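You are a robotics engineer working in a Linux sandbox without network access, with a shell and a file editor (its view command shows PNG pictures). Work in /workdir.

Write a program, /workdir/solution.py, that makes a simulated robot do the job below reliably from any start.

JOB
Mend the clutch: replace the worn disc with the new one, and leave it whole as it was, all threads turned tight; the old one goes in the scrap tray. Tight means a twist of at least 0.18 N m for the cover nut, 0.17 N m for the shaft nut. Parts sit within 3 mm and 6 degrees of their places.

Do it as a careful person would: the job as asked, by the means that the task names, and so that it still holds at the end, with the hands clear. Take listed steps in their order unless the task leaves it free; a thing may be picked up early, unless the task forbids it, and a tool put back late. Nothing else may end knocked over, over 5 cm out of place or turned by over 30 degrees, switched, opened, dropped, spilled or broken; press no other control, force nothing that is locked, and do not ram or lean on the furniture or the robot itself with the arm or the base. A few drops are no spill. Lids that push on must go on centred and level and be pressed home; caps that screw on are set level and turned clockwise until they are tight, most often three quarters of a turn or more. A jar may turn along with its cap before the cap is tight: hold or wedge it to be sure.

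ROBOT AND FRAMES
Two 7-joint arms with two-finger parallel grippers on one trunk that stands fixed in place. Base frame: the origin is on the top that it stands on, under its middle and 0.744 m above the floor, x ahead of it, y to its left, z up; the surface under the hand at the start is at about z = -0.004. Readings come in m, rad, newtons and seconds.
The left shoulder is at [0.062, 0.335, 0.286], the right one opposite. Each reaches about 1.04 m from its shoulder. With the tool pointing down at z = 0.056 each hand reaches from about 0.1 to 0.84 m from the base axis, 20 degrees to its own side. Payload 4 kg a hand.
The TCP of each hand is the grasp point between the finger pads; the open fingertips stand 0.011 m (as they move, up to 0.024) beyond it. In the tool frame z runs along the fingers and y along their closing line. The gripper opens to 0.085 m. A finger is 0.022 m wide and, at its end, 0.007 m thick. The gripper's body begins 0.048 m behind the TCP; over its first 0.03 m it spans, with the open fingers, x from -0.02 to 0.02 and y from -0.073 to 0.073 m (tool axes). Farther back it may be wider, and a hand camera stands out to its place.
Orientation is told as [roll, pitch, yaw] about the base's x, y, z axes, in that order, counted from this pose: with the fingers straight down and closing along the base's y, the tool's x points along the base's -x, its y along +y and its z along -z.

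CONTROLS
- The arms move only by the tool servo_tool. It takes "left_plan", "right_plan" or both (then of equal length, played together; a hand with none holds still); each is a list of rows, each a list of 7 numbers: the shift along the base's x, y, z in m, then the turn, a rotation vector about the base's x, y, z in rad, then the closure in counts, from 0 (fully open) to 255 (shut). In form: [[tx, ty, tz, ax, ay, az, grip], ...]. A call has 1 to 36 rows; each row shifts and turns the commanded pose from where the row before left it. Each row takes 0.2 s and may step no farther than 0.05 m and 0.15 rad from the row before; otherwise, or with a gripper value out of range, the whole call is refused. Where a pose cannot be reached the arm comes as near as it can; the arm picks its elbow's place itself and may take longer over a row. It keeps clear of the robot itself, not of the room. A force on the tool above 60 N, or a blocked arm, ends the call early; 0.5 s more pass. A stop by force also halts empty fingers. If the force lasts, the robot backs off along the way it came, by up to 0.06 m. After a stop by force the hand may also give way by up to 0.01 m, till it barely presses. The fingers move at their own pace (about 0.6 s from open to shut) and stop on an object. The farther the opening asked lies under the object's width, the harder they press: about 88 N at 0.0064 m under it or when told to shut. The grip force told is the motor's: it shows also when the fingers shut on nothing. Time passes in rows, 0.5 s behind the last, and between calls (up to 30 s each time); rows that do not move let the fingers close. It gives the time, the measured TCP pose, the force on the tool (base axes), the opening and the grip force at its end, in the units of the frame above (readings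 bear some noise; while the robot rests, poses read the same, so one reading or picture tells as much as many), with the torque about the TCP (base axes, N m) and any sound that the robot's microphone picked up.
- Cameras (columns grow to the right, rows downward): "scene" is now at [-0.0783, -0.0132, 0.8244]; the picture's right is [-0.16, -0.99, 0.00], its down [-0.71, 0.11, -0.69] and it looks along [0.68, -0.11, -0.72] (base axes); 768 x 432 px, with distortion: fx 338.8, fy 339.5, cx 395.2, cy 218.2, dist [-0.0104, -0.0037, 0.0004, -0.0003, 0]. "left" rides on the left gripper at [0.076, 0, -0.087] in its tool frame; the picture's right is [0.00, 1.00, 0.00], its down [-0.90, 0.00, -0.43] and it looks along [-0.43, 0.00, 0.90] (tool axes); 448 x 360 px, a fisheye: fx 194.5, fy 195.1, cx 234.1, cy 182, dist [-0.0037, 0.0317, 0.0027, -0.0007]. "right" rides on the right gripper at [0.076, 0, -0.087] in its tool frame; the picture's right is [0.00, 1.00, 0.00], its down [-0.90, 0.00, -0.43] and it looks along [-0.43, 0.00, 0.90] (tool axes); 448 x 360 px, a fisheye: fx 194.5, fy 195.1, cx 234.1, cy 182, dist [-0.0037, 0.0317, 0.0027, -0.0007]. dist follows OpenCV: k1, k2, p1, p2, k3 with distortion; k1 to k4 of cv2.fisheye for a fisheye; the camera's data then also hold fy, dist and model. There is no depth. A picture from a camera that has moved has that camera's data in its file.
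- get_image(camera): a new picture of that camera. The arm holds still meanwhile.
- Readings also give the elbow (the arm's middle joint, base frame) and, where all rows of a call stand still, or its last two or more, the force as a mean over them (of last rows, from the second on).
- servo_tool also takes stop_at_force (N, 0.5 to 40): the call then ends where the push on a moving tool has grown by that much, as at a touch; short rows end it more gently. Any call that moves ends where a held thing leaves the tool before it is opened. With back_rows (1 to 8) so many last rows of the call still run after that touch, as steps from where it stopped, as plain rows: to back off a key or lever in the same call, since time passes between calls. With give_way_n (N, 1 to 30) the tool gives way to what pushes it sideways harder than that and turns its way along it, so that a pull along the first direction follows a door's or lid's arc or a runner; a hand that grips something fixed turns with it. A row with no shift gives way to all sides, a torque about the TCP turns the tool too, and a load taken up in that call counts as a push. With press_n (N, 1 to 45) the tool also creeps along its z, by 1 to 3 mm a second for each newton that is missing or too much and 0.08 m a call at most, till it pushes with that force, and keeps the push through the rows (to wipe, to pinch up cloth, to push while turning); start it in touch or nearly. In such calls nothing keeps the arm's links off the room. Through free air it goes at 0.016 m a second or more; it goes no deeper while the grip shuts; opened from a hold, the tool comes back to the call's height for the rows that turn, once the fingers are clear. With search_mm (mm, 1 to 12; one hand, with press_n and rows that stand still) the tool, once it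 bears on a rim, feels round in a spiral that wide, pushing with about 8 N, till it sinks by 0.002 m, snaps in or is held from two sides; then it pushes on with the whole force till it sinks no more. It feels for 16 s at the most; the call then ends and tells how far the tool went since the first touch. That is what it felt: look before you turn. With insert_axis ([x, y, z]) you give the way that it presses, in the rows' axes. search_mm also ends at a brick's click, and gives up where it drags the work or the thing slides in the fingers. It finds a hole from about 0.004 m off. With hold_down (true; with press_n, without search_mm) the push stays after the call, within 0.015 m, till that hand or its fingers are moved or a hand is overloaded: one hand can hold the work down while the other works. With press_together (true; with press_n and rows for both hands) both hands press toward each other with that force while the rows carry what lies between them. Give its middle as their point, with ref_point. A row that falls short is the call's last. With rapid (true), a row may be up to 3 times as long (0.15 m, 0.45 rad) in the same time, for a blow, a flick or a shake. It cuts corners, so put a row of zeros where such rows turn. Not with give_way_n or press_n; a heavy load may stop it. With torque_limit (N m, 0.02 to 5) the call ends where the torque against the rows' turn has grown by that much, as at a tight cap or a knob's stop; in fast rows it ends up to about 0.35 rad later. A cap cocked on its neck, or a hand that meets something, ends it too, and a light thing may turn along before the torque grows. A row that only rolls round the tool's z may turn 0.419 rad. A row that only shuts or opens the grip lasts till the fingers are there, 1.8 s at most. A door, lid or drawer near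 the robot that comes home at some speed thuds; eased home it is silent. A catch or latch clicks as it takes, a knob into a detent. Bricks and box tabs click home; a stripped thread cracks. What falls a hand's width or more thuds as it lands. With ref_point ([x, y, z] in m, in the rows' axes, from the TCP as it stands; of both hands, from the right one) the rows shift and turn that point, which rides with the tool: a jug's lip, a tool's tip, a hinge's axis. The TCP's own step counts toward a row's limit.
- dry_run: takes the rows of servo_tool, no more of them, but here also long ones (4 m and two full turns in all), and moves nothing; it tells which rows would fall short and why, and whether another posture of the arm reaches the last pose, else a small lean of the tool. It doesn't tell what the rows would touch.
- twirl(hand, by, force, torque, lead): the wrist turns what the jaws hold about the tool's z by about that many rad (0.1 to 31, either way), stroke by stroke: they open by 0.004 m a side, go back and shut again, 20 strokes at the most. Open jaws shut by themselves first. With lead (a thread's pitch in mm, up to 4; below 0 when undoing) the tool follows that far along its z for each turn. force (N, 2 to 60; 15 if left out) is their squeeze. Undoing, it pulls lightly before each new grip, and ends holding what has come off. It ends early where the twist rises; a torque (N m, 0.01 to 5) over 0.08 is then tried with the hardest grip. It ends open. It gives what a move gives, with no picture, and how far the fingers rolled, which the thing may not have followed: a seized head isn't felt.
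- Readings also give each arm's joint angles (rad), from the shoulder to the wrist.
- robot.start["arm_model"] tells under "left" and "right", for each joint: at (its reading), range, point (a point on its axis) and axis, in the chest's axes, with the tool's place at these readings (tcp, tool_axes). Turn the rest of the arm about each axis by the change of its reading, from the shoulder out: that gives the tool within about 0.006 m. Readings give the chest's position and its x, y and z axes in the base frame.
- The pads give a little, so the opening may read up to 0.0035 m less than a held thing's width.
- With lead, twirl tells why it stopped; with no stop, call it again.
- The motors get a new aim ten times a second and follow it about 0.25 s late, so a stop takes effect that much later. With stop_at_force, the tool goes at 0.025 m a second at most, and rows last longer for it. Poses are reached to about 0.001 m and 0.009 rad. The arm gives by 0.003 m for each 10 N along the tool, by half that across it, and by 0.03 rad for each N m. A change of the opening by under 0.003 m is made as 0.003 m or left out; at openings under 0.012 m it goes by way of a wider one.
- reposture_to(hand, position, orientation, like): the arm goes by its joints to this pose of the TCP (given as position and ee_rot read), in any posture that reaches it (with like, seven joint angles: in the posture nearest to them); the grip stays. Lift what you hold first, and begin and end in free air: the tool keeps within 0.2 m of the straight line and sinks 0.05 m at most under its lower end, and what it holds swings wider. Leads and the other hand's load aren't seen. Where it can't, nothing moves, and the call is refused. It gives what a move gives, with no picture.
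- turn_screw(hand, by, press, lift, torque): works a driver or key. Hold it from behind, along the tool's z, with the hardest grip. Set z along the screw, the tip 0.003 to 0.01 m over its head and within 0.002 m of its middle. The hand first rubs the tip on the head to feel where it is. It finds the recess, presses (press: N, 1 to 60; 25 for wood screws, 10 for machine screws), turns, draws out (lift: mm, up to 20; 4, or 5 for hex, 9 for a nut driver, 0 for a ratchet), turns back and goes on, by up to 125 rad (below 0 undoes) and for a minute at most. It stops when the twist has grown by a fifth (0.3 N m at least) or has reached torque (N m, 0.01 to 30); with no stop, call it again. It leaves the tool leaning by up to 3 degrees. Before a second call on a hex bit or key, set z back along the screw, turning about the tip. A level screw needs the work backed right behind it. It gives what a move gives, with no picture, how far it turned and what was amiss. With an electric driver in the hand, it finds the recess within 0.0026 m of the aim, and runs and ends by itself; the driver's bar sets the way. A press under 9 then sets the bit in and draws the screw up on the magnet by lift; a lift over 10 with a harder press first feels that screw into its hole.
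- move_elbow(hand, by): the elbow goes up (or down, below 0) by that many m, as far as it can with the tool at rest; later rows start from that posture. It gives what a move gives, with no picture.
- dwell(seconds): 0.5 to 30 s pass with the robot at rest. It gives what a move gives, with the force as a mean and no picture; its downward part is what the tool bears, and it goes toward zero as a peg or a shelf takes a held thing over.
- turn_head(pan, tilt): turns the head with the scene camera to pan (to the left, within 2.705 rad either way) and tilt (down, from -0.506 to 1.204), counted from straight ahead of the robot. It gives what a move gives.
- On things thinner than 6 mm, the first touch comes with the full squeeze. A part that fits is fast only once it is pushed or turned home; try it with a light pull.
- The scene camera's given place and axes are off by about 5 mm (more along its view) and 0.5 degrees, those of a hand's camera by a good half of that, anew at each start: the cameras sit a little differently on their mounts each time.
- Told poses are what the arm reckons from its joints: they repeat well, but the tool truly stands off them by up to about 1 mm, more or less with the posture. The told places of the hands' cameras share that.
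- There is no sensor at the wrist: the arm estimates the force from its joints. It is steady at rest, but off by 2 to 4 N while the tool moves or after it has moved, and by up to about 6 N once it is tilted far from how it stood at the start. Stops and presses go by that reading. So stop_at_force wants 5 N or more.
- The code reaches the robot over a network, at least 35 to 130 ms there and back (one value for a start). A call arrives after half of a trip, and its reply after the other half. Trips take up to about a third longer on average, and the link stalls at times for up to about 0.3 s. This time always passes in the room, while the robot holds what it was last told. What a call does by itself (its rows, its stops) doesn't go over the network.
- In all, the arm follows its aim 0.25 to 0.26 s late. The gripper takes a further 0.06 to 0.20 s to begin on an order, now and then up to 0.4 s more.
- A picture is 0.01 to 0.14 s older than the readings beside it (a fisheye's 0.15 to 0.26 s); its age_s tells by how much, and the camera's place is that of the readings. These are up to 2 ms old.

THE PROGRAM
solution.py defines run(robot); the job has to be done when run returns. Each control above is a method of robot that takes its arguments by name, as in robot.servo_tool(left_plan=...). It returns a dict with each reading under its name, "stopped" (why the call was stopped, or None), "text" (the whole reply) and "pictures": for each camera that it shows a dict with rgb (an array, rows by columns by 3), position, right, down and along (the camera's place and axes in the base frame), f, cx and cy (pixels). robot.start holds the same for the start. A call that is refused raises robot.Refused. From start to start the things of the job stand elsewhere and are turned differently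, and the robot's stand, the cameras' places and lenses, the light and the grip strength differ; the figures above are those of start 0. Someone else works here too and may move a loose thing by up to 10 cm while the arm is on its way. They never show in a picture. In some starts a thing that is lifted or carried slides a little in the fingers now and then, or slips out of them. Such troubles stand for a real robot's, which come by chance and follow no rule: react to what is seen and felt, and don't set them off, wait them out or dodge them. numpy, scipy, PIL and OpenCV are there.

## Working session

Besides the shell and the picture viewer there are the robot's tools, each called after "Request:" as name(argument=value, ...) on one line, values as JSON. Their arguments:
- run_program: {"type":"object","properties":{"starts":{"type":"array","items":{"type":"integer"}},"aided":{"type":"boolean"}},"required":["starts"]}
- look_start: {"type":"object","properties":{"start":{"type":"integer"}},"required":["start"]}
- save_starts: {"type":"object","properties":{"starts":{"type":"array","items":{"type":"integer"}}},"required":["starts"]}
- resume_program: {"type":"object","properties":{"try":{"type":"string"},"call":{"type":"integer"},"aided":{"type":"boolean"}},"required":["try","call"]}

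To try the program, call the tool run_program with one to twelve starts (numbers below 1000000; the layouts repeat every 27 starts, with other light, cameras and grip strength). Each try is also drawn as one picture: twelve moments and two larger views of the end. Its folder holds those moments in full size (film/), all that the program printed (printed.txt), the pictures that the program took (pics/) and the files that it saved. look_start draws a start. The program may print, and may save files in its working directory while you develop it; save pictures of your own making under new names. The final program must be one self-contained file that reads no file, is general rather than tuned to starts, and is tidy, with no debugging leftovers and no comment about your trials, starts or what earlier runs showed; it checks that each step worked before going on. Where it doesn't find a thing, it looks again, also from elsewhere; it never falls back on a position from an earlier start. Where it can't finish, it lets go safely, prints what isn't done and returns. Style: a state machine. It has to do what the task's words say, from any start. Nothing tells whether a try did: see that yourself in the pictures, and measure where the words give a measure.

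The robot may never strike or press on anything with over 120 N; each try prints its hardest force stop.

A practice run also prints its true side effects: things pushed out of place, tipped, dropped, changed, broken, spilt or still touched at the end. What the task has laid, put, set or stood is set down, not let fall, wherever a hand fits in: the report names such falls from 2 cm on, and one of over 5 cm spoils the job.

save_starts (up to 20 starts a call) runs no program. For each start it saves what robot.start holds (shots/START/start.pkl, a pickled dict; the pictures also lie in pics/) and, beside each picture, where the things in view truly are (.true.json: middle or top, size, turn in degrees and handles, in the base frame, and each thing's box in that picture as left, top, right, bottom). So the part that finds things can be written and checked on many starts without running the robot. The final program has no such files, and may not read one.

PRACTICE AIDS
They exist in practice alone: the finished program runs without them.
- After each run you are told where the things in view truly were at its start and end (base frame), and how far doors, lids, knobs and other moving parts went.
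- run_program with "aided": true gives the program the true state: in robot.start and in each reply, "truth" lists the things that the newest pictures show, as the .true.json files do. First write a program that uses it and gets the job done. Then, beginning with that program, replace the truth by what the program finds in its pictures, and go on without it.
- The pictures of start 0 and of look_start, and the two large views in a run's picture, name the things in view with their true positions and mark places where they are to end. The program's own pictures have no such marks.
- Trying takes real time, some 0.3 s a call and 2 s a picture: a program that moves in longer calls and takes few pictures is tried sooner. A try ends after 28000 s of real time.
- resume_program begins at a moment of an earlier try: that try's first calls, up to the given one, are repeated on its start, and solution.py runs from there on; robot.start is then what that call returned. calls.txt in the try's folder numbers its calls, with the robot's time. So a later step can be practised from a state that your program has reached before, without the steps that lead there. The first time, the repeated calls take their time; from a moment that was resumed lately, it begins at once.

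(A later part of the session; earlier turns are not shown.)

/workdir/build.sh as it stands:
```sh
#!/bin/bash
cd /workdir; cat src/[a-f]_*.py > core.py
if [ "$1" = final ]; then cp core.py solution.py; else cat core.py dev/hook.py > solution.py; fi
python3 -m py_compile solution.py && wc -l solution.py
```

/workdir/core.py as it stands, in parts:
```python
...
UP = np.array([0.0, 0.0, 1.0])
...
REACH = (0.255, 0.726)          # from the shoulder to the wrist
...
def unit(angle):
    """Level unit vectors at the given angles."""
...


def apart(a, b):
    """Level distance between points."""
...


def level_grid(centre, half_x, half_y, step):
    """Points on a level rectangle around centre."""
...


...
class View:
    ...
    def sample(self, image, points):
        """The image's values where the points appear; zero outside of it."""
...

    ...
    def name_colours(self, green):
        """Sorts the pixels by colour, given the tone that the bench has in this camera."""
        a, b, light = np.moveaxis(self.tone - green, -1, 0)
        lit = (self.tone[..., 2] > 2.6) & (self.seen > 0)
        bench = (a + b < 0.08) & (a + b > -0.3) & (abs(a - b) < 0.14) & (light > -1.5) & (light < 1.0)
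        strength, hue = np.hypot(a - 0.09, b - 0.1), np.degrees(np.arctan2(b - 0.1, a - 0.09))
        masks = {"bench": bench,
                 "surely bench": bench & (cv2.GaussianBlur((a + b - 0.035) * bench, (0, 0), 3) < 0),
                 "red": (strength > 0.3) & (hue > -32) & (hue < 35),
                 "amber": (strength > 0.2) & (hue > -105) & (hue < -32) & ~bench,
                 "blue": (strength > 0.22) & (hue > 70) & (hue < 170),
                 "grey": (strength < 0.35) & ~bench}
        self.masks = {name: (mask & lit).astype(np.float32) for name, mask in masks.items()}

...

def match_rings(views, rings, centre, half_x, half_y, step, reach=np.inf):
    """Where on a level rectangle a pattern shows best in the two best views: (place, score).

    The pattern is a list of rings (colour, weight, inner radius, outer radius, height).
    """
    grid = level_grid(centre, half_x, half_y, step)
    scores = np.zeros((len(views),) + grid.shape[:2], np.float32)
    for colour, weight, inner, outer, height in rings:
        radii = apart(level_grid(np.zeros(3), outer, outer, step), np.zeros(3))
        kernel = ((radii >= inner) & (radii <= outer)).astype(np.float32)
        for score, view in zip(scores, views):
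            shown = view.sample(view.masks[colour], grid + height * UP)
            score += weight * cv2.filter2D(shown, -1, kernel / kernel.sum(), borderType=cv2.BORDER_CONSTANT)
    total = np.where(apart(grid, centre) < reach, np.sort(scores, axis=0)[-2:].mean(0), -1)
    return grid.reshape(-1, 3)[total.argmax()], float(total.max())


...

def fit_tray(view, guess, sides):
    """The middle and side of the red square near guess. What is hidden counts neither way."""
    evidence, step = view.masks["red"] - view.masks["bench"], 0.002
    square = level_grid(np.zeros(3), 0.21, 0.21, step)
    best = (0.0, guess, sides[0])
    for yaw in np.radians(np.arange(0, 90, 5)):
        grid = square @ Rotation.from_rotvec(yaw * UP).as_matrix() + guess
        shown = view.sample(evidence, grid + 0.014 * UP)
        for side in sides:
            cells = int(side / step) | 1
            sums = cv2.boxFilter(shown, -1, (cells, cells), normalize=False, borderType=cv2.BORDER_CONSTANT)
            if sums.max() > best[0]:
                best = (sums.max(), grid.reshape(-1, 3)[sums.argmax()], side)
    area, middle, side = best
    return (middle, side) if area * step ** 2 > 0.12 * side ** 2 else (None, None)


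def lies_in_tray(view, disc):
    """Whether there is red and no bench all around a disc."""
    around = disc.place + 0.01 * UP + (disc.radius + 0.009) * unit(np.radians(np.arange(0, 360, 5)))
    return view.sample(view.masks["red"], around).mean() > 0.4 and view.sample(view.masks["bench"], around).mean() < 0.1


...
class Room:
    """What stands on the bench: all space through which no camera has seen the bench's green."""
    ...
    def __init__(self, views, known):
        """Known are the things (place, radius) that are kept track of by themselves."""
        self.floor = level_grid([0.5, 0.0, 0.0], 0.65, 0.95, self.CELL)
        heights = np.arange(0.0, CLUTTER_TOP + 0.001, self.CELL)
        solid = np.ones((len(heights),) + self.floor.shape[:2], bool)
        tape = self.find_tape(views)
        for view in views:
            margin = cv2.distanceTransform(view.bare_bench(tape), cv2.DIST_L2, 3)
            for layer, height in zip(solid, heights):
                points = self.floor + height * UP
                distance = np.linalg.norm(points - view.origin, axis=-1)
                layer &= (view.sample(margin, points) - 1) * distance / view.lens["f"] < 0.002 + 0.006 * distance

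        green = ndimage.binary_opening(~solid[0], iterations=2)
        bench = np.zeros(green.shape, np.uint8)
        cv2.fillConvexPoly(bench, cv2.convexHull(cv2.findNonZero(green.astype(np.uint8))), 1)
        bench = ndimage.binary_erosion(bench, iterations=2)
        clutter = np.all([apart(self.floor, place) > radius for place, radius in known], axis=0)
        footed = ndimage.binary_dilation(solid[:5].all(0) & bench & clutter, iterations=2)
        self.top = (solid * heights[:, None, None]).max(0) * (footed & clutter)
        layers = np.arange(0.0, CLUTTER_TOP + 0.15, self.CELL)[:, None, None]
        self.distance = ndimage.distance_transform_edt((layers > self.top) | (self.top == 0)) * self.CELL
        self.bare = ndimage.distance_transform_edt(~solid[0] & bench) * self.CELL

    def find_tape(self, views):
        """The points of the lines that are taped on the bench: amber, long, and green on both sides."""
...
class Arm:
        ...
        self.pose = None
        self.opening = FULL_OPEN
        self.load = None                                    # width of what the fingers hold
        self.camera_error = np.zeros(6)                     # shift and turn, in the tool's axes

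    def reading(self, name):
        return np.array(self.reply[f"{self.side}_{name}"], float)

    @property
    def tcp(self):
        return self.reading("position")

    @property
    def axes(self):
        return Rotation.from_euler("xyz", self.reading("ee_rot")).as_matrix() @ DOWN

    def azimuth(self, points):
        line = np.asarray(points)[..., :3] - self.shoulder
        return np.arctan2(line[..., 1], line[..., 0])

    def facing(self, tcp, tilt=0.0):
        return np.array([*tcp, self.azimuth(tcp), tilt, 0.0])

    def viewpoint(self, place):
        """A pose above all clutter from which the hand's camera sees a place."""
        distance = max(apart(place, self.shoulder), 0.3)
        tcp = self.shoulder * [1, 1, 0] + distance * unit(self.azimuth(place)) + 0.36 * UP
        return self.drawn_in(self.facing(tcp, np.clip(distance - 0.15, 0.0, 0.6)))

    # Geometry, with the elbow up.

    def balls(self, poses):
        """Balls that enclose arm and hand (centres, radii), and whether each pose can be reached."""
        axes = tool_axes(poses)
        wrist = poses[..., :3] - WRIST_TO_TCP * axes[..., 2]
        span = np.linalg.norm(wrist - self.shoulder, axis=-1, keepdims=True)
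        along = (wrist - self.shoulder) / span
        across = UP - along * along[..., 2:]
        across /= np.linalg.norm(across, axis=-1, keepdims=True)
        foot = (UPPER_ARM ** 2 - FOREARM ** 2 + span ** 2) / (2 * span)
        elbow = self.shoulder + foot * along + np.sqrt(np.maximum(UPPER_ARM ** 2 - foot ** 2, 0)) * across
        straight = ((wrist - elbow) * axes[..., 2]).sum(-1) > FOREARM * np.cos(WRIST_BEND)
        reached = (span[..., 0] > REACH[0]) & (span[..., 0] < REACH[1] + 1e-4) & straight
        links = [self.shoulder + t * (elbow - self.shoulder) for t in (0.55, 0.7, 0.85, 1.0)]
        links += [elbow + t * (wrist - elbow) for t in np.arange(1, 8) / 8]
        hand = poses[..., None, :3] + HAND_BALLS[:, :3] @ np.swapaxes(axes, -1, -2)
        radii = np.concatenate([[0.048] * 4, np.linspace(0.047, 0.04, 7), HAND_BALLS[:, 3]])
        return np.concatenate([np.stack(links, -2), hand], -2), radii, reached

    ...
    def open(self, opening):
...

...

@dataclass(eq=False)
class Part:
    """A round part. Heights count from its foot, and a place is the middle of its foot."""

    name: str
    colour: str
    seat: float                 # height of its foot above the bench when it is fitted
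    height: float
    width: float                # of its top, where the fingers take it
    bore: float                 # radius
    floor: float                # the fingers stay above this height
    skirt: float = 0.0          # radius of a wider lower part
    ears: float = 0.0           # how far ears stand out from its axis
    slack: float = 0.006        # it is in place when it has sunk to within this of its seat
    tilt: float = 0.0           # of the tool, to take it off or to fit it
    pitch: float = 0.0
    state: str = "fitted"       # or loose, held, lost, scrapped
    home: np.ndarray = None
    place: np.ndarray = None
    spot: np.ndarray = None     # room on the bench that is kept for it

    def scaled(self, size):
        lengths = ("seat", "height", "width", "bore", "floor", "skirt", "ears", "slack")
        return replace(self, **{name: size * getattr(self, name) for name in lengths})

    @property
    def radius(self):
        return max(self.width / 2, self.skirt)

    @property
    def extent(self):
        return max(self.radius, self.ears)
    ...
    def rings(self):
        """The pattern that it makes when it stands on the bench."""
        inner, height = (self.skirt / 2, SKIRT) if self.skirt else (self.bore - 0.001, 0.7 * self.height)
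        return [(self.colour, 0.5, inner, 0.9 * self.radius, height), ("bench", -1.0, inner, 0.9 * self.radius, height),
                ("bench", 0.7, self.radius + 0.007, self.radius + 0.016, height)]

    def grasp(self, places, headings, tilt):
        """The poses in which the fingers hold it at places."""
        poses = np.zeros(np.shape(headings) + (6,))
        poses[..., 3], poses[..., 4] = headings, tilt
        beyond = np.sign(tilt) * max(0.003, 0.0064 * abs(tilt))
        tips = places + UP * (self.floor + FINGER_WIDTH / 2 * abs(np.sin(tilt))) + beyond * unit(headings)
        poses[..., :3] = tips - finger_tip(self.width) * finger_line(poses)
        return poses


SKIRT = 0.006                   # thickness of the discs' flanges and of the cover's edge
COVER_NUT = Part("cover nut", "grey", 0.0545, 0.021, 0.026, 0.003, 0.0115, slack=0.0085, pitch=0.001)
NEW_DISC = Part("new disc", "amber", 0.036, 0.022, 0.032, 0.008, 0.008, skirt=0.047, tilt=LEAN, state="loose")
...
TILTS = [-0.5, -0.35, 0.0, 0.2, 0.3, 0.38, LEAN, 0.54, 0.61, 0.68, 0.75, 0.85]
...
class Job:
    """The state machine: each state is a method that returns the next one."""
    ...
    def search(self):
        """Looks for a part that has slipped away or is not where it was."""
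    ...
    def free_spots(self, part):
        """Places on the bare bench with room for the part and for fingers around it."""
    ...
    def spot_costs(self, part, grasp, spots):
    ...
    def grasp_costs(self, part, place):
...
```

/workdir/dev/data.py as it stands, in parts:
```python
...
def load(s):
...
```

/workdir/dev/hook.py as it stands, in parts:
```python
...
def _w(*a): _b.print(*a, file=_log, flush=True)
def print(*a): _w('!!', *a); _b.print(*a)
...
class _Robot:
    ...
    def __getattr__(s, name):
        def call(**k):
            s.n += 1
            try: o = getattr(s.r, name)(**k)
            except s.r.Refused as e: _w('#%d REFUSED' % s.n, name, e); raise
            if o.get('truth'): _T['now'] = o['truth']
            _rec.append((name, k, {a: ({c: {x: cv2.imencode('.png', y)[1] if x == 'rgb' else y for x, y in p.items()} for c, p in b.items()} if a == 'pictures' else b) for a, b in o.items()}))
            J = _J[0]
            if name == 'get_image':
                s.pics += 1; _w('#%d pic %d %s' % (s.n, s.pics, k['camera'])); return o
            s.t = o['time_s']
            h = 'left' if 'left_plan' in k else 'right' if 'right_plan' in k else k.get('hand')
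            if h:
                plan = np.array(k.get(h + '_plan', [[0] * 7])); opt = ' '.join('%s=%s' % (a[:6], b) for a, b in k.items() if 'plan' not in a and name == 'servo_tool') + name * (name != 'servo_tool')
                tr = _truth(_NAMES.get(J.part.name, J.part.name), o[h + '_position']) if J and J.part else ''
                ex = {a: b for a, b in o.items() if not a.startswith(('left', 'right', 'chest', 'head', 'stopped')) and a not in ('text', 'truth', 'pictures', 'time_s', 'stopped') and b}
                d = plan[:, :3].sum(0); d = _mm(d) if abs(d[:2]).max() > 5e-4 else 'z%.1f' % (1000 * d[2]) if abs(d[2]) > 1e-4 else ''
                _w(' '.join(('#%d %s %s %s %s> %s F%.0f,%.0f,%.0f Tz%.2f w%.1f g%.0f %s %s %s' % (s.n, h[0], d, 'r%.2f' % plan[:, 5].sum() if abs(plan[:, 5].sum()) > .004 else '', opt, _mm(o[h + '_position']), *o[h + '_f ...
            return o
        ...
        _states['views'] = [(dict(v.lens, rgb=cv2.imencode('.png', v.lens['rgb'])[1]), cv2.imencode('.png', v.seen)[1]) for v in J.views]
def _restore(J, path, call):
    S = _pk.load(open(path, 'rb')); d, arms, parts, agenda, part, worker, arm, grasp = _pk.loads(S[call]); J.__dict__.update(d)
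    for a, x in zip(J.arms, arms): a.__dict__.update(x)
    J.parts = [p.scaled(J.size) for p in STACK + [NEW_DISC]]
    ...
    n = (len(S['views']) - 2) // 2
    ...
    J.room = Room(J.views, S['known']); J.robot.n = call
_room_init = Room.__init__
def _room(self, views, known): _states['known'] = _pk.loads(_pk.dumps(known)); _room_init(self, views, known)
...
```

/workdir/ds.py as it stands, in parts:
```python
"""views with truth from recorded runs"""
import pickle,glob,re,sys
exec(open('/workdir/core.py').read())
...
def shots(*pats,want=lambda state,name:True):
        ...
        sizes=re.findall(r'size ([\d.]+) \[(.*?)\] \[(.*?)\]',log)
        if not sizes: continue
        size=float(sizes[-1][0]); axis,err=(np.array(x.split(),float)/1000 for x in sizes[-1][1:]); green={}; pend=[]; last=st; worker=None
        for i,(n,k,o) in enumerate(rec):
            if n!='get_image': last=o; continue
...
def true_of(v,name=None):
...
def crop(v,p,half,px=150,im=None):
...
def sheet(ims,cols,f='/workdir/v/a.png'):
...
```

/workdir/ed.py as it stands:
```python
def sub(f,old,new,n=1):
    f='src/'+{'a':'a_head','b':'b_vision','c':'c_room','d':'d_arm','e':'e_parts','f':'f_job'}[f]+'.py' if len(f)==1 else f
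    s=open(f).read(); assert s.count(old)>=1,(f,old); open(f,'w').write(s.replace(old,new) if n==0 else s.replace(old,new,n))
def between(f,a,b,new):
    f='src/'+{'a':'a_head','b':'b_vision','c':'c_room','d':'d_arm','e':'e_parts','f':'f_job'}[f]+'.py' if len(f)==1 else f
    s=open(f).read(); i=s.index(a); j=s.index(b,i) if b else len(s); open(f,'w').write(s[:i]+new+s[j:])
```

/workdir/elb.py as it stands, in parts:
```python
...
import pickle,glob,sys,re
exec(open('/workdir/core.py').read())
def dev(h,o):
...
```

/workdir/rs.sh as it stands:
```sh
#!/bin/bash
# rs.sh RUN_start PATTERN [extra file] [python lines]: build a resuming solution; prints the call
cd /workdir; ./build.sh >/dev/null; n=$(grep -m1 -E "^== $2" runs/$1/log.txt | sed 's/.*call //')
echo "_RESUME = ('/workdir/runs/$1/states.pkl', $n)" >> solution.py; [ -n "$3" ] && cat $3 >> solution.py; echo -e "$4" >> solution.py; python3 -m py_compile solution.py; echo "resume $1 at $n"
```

Request:
resume_program(try="020_start47", call=375, aided=true)

```text
start 47: the program ran to its end; ended at 1326 s after 489 calls; force stops 0; side effects: none; picture: runs/022_start47/film.png
truly, at the start (base frame, m): new disc middle [0.84, -0.234, 0.007], turned 106.0 degrees; clutch cover middle [0.658, -0.293, 0.068], turned 89.0 degrees; belt pulley middle [0.658, -0.293, 0.113], turned 89.0 degrees; cover nut middle [0.657, -0.372, 0.062], turned 67.0 degrees; cover nut middle [0.659, -0.215, 0.062], turned 24.0 degrees; shaft nut middle [0.658, -0.293, 0.13], turned 89.0 degrees; scrap tray top [0.825, 0.024, 0.0], turned 58.0 degrees; leaflet middle [0.443, -0.359, 0.133], turned 89.0 degrees; leaflet middle [0.524, 0.079, 0.133], turned -91.0 degrees; tension nut middle [0.279, -0.363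, 0.012], turned -91.0 degrees; tension nut middle [0.28, -0.301, 0.012], turned -91.0 degrees; beehive spring middle [0.217, -0.362, 0.013], turned -91.0 degrees; tension nut middle [0.281, -0.239, 0.012], turned -91.0 degrees; beehive spring middle [0.218, -0.3, 0.013], turned -91.0 degrees; button fly sample middle [0.174, -0.508, 0.014], turned -91.0 degrees
truly, at the end (base frame, m): 
cover nut h 0.11 v 0.02 tilt 0 moved 0.115 [-0.004, 0.017]
cover nut h 0.09 v 0.02 tilt 180 moved 0.091 [-0.004, 0.017]
shaft nut h 0.10 v 0.02 tilt 0 moved 0.041 [-0.004, 0.012]
spacer h 0.11 v 0.02 tilt 180 moved 0.018 [-0.004, 0.008]
spring h 0.09 v 0.02 tilt 180 moved 0.009 [-0.004, 0.014]
pulley h 0.07 v 0.02 tilt 12 moved 0.029 [-0.005, 0.027]
new disc h 0.08 v 0.00 tilt 0 moved 0.015 [-0.004, 0.018]
shaft nut h 0.14 v 0.02 tilt 180 moved 0.111 [-0.004, 0.012]
spacer h 0.07 v 0.02 tilt 180 moved 0.051 [-0.004, 0.008]
spring the hand met something on the way down
shaft nut h 0.12 v 0.00 tilt 0 moved 0.041 [-0.004, 0.012]
spacer the hand met something on the way down
spring the hand met something on the way down
shaft nut h 0.16 v 0.02 tilt 180 moved 0.135 [-0.004, 0.012]
spacer the hand met something on the way down
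spring the hand met something on the way down
new disc h 0.06 v 0.00 tilt 0 moved 0.000 [-0.004, 0.018]
cover h 0.12 v 0.00 tilt 0 moved 0.000 [-0.004, 0.045]
```

```bash
cd /workdir && python3 - <<'E'
exec(open('ed.py').read())
sub('ds.py','''        if not sizes: continue
        size=float(sizes[-1][0]); axis,err=(np.array(x.split(),float)/1000 for x in sizes[-1][1:]); green={}; pend=[]; last=st; worker=None
''','''        green={}; pend=[]; last=st; worker=None; n0=0
        if sizes: size=float(sizes[-1][0]); axis,err=(np.array(x.split(),float)/1000 for x in sizes[-1][1:])
        elif os.path.exists(f[:-7]+'states.pkl') and states:
            SS=pickle.load(open(f[:-7]+'states.pkl','rb')); n0=states[0][0]
            if n0 not in SS: continue
            d,arms,_,_,_,w,_,_=pickle.loads(SS[n0]); size,axis,green,worker,err=d['size'],d['axis'],d['green'],arms[w]['side'],arms[w]['camera_error']
        else: continue
''')
sub('ds.py','for i,(n,k,o) in enumerate(rec):','for i,(n,k,o) in enumerate(rec,n0):')
sub('ds.py','import pickle,glob,re,sys','import pickle,glob,re,sys,os')
sub('dev/hook.py',"_w('#%d REFUSED' % s.n, name, e); raise","_w('#%d REFUSED' % s.n, name, e); s.n -= 1; raise")
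E
python3 - <<'E'
exec(open('/workdir/ds.py').read())
ims=[]
for v in shots('022',want=lambda s,n:s=='inspect'):
    t=true_of(v); ims.append(crop(v,t['centre'],.05,160))
sheet(ims[:16],8)
E
grep -c REFUSED runs/020_start50/log.txt; grep -ci refus runs/020_start50/calls.txt; wc -l runs/020_start50/calls.txt; tail -1 runs/020_start50/log.txt | cut -c1-50;  grep -B9 -m2 'met something' runs/022_start47/log.txt | cut -c1-140
```

```text
7
0
459 runs/020_start50/calls.txt
#466 l move_elbow> [278.4 818.3 420.2] F-0,1,-1 Tz
#679 r [38.2 -34.2 -0.2] r0.04 > [858.6 -389.7 94.1] F1,-0,0 Tz0.13 w84.7 g0
#680 r z-14.9 > [858.9 -389.4 78.9] F2,-0,-0 Tz0.15 w84.7 g0
#681 r > [858.7 -389.3 79.0] F2,-1,-1 Tz0.16 w84.7 g0
#682 pic 55 right
  .. match_rings [866.0 -390.0 -4.2] 1.10
  .. find [867.0 -389.7 -4.2]
#683 r > [858.8 -389.3 79.1] F2,-1,-0 Tz0.15 w41.3 g0
#684 r [0.8 0.3 -35.2] > [859.2 -389.2 43.9] F-0,2,-1 Tz0.05 w41.5 g0
#685 r z-19.7 stop_a=7.0> [860.0 -389.4 32.5] F1,1,1 Tz0.06 w41.5 g1 stopped in row 4: TOUCH
!! spring the hand met something on the way down
--
#725 r [205.3 -335.9 0.2] r-2.34 > [846.7 -418.5 94.9] F1,3,-1 Tz0.10 w85.2 g0
#726 r z-16.5 > [847.1 -418.8 78.6] F0,2,-1 Tz-0.08 w85.2 g0
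#727 r > [847.2 -418.6 79.2] F0,2,-0 Tz-0.07 w85.2 g0
#728 pic 62 right
  .. match_rings [853.0 -421.0 -4.2] 1.02
  .. find [851.8 -419.4 -4.2]
#729 r > [847.2 -418.7 79.1] F0,2,-1 Tz-0.09 w43.2 g0 T[852 -420 -4] y-60 t180
#730 r [0.8 -0.3 -41.1] > [847.8 -418.5 37.9] F-0,-2,-0 Tz0.07 w43.2 g0
#731 r z-13.8 stop_a=7.0> [848.4 -418.7 35.2] F0,1,2 Tz-0.01 w43.2 g0 stopped in row 3: TOUCH
!! spacer the hand met something on the way downTraceback (most recent call last):
  File "<stdin>", line 4, in <module>
TypeError: 'NoneType' object is not subscriptable
```

View /workdir/v/a.png

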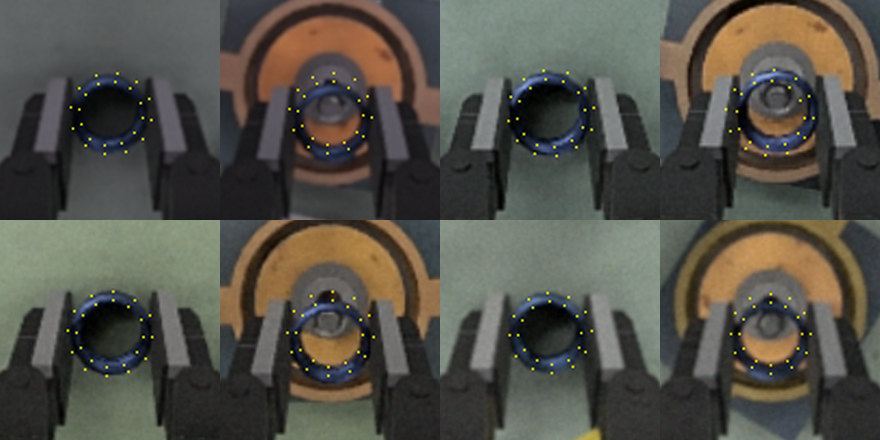

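```bash
cd /workdir && python3 - <<'E'
exec(open('/workdir/ds.py').read())
ims=[]
for v in shots('022',want=lambda s,n:s=='inspect'):
    ims.append(v.lens['rgb'][30:290,70:390,::-1].copy())
sheet([ims[i] for i in (0,1,2,3,9,10,11,16)],4)
E
```

```text
(no output)
```

View /workdir/v/a.png

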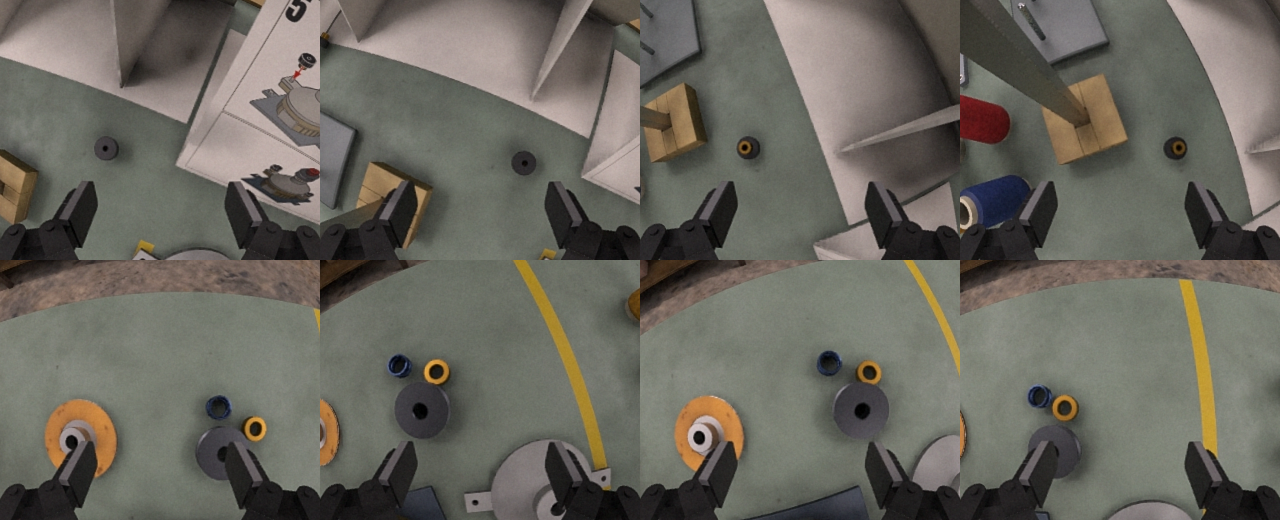

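```bash
cd /workdir
cat > t21.py <<'E'
exec(open('/workdir/ds.py').read())
import collections
R=collections.defaultdict(dict); S=collections.defaultdict(list); tape={}
def hs(v,P):
    t=v.sample(v.tone,P)-v.green; m=v.sample(v.masks['amber'],P)>.99
    if m.sum()<5: return None
    a,b,l=t[m].T; return '%4.0f/%.1f/%4.1f'%(np.median(np.degrees(np.arctan2(b-.1,a-.09))),np.median(np.hypot(a-.09,b-.1)),np.median(l))
for v in shots('020','017_start48','017_start29','017_start30','017_start52',want=lambda s,n:s=='survey' or s=='pick_up' and n in('spacer','new disc')):
    if v.state=='survey':
        if v.run not in S: S.clear()
        S[v.run].append(v); continue
    if v.opening<.07: continue
    if v.run not in tape:
        r=Room.__new__(Room); r.floor=level_grid([0.5,0,0],.65,.95,.01); tape[v.run]=r.find_tape(S[v.run])
    t=true_of(v)
    if t: R[v.run][v.name]=hs(v,np.array([*t['centre'][:2],t['foot_top_z'][0]+(.012 if v.name=='spacer' else .006)])+(.0105 if v.name=='spacer' else .035)*unit(np.arange(40)*.157))
    x=hs(v,tape[v.run][apart(tape[v.run],v.origin)<.3]) if (apart(tape[v.run],v.origin)<.3).any() else None
    if x: R[v.run]['tape']=x
for k,r in R.items(): print(k,len(tape[k]),sorted(r.items()))
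E
python3 t21.py; python3 - <<'E'
exec(open('/workdir/ds.py').read())
ims=[]
def top(v,c,half,z,px=320):
    g=level_grid(np.array([c[0],c[1],z]),half,half,2*half/(px-1))[:px,:px]; im=v.sample(v.lens['rgb'],g)[::-1,::-1,::-1].copy(); im=cv2.resize(im,(px,px))
    return im
V=list(shots('022',want=lambda s,n:s=='inspect' and n=='cover nut'))
for v in V[2:4]: t=true_of(v); ims.append(top(v,t['centre'],.02,.017)); print(v.size,t)
V=list(shots('020_start47',want=lambda s,n:s=='measure' or s=='fit' and n=='new disc'))
ims+=[top(v,v.axis,.16,.005) for v in (V[1],V[-1])]
sheet(ims,4)
E
```

```text
017_start29 352 [('new disc', ' -52/0.6/ 0.1'), ('spacer', ' -70/0.8/-0.5'), ('tape', ' -82/0.6/ 0.2')]
017_start30 373 [('new disc', ' -58/0.7/ 0.0'), ('tape', ' -89/1.2/-0.0')]
017_start48 250 [('new disc', ' -59/0.6/-0.1'), ('spacer', ' -76/0.9/-0.5'), ('tape', ' -84/0.9/ 0.2')]
017_start52 366 [('new disc', ' -51/0.5/-0.2')]
020_start31 243 [('new disc', ' -63/0.6/-0.1'), ('spacer', ' -75/0.8/-0.9'), ('tape', ' -92/0.8/ 0.0')]
020_start33 338 [('new disc', ' -59/0.7/-0.2'), ('spacer', ' -76/0.4/-0.3'), ('tape', ' -87/0.7/-0.0')]
020_start38 341 [('new disc', ' -59/0.6/-0.1'), ('spacer', ' -72/0.7/-0.6'), ('tape', ' -82/0.4/-0.0')]
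020_start41 215 [('new disc', ' -57/0.5/-0.1'), ('spacer', ' -70/0.8/-0.6'), ('tape', ' -72/0.8/ 0.1')]
020_start44 245 [('new disc', ' -62/0.8/-0.2'), ('spacer', ' -73/0.8/-0.4'), ('tape', ' -87/0.7/ 0.4')]
020_start46 225 [('new disc', ' -59/0.7/-0.1'), ('spacer', ' -73/0.9/-0.6'), ('tape', ' -84/0.9/ 0.0')]
020_start47 338 [('new disc', ' -63/0.7/ 0.0'), ('spacer', ' -72/1.0/-0.6'), ('tape', ' -82/1.0/ 0.1')]
020_start50 367 [('new disc', ' -58/0.6/-0.2'), ('tape', ' -64/0.6/ 0.0')]
020_start51 194 [('new disc', ' -67/0.7/-0.0'), ('spacer', ' -77/0.9/-0.8'), ('tape', ' -81/0.7/ 0.0')]
020_start53 224 [('new disc', ' -54/0.5/-0.1'), ('spacer', ' -66/0.8/-0.7'), ('tape', ' -85/1.8/-0.3')]
0.9803149350712104 {'name': 'cover nut', 'centre': [0.565, -0.709, 0.006], 'size': [0.026, 0.026, 0.021], 'yaw': 73.0, 'tilt': 180, 'foot_top_z': [-0.004, 0.017]}
0.9803149350712104 {'name': 'cover nut', 'centre': [0.565, -0.709, 0.006], 'size': [0.026, 0.026, 0.021], 'yaw': 73.0, 'tilt': 180, 'foot_top_z': [-0.004, 0.017]}
```

View /workdir/v/a.png

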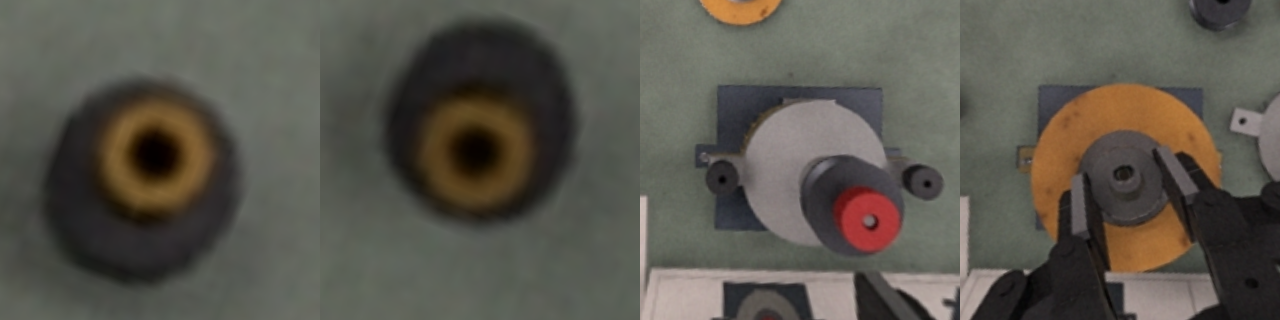

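```bash
cd /workdir && cat > off.py <<'E'
"""restore a Job offline: J=job('020_start50',384); draw(J)"""
import os,pickle,re
os.chdir('/tmp'); exec(open('/workdir/core.py').read()); _h=open('/workdir/dev/hook.py').read(); import pickle as _pk
exec(_h[_h.index('def _restore'):_h.index('_room_init =')]); os.chdir('/workdir')
def job(run,call=None):
    class R: pass
    S=pickle.load(open(f'runs/{run}/states.pkl','rb'))
    if isinstance(call,str): call=int(re.search(r'^== %s.* call (\d+)'%call,open(f'runs/{run}/log.txt').read(),re.M)[1])
    r=R(); r.start={h+k:[0,0,0] for h in('left','right') for k in('_position','_ee_rot')}; J=Job(r); _restore(J,f'runs/{run}/states.pkl',call or min(k for k in S if isinstance(k,int))); return J
def draw(J,marks=(),k=4):
    R=J.room; im=np.dstack([255-np.clip(R.top*800,0,255)]*3).astype(np.uint8); im[(R.bare>0)&(R.top==0)]=(170,220,170); im[(R.bare>.045)]=(120,200,120)
    im=cv2.resize(im[::-1,::-1],None,fx=k,fy=k,interpolation=0); px=lambda p:(int((.95-p[1])*100*k+k/2),int((1.15-p[0])*100*k+k/2))
    for p,r,c in [(J.axis,.09,(0,0,0)),(J.tray,.5*J.tray_side,(0,0,255))]+[(p.place,p.extent,(255,0,0)) for p in J.parts if p.state=='loose']+list(marks): cv2.circle(im,px(p),int(r*100*k),c,1 if r>.008 else -1)
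    return im
E
python3 - <<'E'
exec(open('off.py').read())
J=job('020_start50',384); p=J.new_disc; sp=J.free_spots(p); L,R=J.arms
T=np.array([J.spot_costs(p,g,sp) for g in J.grasps]); l,r=T[:12].min(0),T[12:].min(0)
for i in np.argsort(l+r)[:6]: print(sp[i].round(2),l[i].round(3),TILTS[T[:12,i].argmin()],r[i].round(3),TILTS[T[12:,i].argmin()],T[18,i].round(3))
print(J.grasp_costs(p,p.place).round(3))
cv2.imwrite('v/a.png',draw(J,[(s,.005,(255*int(a<.02),0,255*int(b<.02))) for s,a,b in zip(sp,l,r)]))
E
```

```text
[ 0.07  0.14 -0.  ] 0.011 0.85 0.015 0.47 0.015
[ 0.23  0.44 -0.  ] 0.012 -0.35 0.016 0.3 0.056
[ 0.09  0.14 -0.  ] 0.013 0.85 0.016 0.47 0.016
[ 0.21  0.42 -0.  ] 0.011 -0.35 0.019 0.2 0.085
[ 0.17  0.44 -0.  ] 0.01 -0.35 0.021 0.3 0.076
[ 0.21  0.44 -0.  ] 0.011 -0.35 0.021 0.3 0.075
[6.0000e-03 9.0000e-03 3.5364e+01 1.0000e-03 0.0000e+00 0.0000e+00
 0.0000e+00 1.0000e-03 1.0000e-03 1.0000e-03 2.0000e-03 2.0000e-03
 3.5365e+01 3.5365e+01 3.5364e+01 3.5364e+01 3.5364e+01 3.5364e+01
 3.5363e+01 3.5363e+01 3.5364e+01 3.5364e+01 3.5364e+01 3.5364e+01]
```

View /workdir/v/a.png

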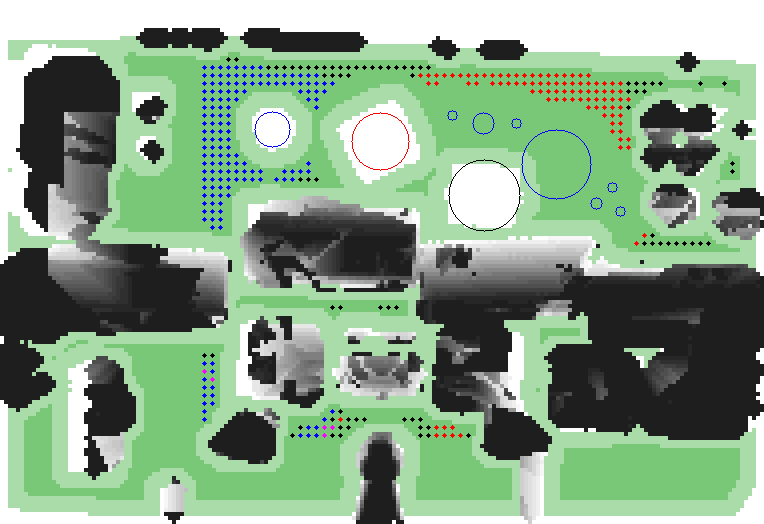

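```bash
cd /workdir && sed -n 70,90p mock.py; python3 - <<'E'
exec(open('ed.py').read())
# ---- vision
sub('b','''                 "amber": (strength > 0.2) & (hue > -105) & (hue < -32) & ~bench,
''','''                 "amber": amber,
                 "yellow": amber & (hue < -55) & (light > -0.55),
''')
sub('b','''        masks = {"bench": bench,''','''        amber = (strength > 0.2) & (hue > -105) & (hue < -32) & ~bench
        masks = {"bench": bench,''')
sub('b','''def match_rings(views, rings, centre, half_x, half_y, step, reach=np.inf):
    """Where on a level rectangle a pattern shows best in the two best views: (place, score).

    The pattern is a list of rings (colour, weight, inner radius, outer radius, height).
    """
    grid = level_grid(centre, half_x, half_y, step)
''','''def match_rings(views, rings, grid, allowed=True):
    """At which allowed point of a level grid a pattern shows best in the two best views: (place, score).

    The pattern is a list of rings (colour, weight, inner radius, outer radius, height).
    """
    step = apart(grid[0, 0], grid[0, 1])
''')
sub('b','np.where(apart(grid, centre) < reach, np.sort','np.where(allowed, np.sort')
between('b','def fit_tray(','def lies_in_tray','''@dataclass
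class Tray:
    """The scrap tray: a red square."""

    middle: np.ndarray
    side: float = 0.15
    yaw: float = 0.0

    def gap(self, points):
        """The level distance from its edge, negative inside."""
        outside = abs((points - self.middle) @ Rotation.from_rotvec(self.yaw * UP).as_matrix())[..., :2] - self.side / 2
        return np.linalg.norm(np.maximum(outside, 0), axis=-1) + np.minimum(outside.max(-1), 0)


def fit_tray(view, guess, sides):
    """The tray near guess, if it shows. What is hidden counts neither way."""
    evidence, step = view.masks["red"] - view.masks["bench"], 0.002
    square = level_grid(np.zeros(3), 0.21, 0.21, step)
    area, tray = 0.0, Tray(guess)
    for yaw in np.radians(np.arange(0, 90, 5)):
        grid = square @ Rotation.from_rotvec(yaw * UP).as_matrix().T + guess
        shown = view.sample(evidence, grid + 0.014 * UP)
        for side in sides:
            cells = int(side / step) | 1
            sums = cv2.boxFilter(shown, -1, (cells, cells), normalize=False, borderType=cv2.BORDER_CONSTANT)
            if sums.max() > area:
                area, tray = sums.max(), Tray(grid.reshape(-1, 3)[sums.argmax()], side, yaw)
    return tray if area * step ** 2 > 0.12 * tray.side ** 2 else None


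''')
# ---- room
sub('c','self.bare = ndimage.distance_transform_edt(~solid[0] & bench) * self.CELL','self.bare = ndimage.distance_transform_edt(~(solid[0] & clutter) & bench) * self.CELL')
# ---- arm
sub('d','''        reached = (span[..., 0] > REACH[0]) & (span[..., 0] < REACH[1] + 1e-4) & straight
''','''        ahead = abs(self.azimuth(wrist)) < 1.9
        reached = (span[..., 0] > REACH[0]) & (span[..., 0] < REACH[1] + 1e-4) & straight & ahead
''')
# ---- parts
sub('e','''    skirt: float = 0.0          # radius of a wider lower part
''','''    skirt: float = 0.0          # radius of its lower part, if that is not as wide as its top
''')
sub('e','''    state: str = "fitted"       # or loose, held, lost, scrapped''','''    state: str = "fitted"       # or askew (on the clutch, but not right), started, held, loose, lost, scrapped''')
sub('e','''    @property
    def circles(self):
        """The round edges that show from above, as (radius, height)."""
        return [(self.width / 2, self.height), (self.bore, self.height)] + [(self.skirt, SKIRT)] * bool(self.skirt)
''','''    @property
    def flared(self):
        return bool(self.skirt > self.width / 2)

    @property
    def on_its_head(self):
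        return self.flared and self.pitch > 0

    def note_turned_over(self):
        self.width, self.skirt = 2 * self.skirt, self.width / 2

    @property
    def circles(self):
        """The round edges that show from above, as (radius, height)."""
        return [(self.width / 2, self.height), (self.bore, self.height)] + [(self.skirt, SKIRT)] * self.flared
''')
between('e','        """The pattern that it makes when','    def grasp(','''        """The pattern that it makes when it stands on the bench, on its tape or in the tray."""
        inner, height = (self.skirt / 2, SKIRT) if self.flared else (self.bore - 0.001, 0.7 * self.height)
        face, around = (inner, 0.9 * self.radius, height), (self.radius + 0.007, self.radius + 0.016, height)
        rings = [(self.colour, 0.5, *face), ("bench", -1.0, *face), ("yellow", -0.6, 0.0, 0.5 * self.bore, self.height)]
        return rings + [(ground, 0.7, *around) for ground in ("bench", "red") if ground != self.colour]

''')
sub('e','0.0115, slack=0.0085, pitch=0.001)','0.0115, skirt=0.0074, slack=0.0085, pitch=0.001)')
E
```

```text
    try:
        while st and n<200:
            n+=1; cur[0]=st.__name__+' '+(J.part.name if J.part else '')
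            if st.__name__=='choose': r.touch=None
            if verbose and st.__name__ not in('choose','deliver'): print(cur[0],int(r.t))
            try: st=st()
            except Trouble as e: st=J.after(st,e)
    finally: Arm.follow,Arm.creep=fo,cr
    if 'C' in os.environ:
        w=J.parts[-2]
        for g in J.grasps:
            P,c=J.best_pose(w,g,tray); cc,rad,ok=g[0].balls(P)
            if c<.3: sp=J.free_spots(w); sc=J.spot_costs(w,g,sp); oc=np.min([J.spot_costs(w,h,sp) for h in J.grasps if h[0] is not g[0]],0); k=(sc+oc).argmin(); print(g[0].side,g[1],'%.3f'%c,'map %.0f true %.0f'%(1000*(J.room.gap(cc)-rad).min(),1000*(tree.query(cc)[0]-rad).min()),sp[k].round(2),sc[k].round(3),oc[k].round(3))
    if 'M' in os.environ:
        room=J.room; im=cv2.applyColorMap((room.top/.3*255).astype('uint8'),cv2.COLORMAP_JET); im[room.top==0]=(90,90,90); im[room.bare>0]=(0,0,0); im[(room.bare>0)&(room.top>0)]=(255,0,255)
        K=4; im=cv2.resize(im,None,fx=K,fy=K,interpolation=0); px=lambda p:tuple(int(c*K+K/2) for c in room.cells(np.array([p[0],p[1],0]))[1::-1])
        sp=level_grid(J.axis,.6,.7,.02).reshape(-1,3); sp=sp[room.free_radius(sp)>.035]
        for q in J.parts: q.spot0,q.spot=q.spot,None
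        c=J.best_pose(J.parts[3],(J.worker,0.),sp)[1]
        for p,x in zip(sp,c):
            if x<.2: cv2.circle(im,px(p),1,(0,255,0) if x<.005 else (0,255,255) if x<.02 else (0,0,255),-1)
```

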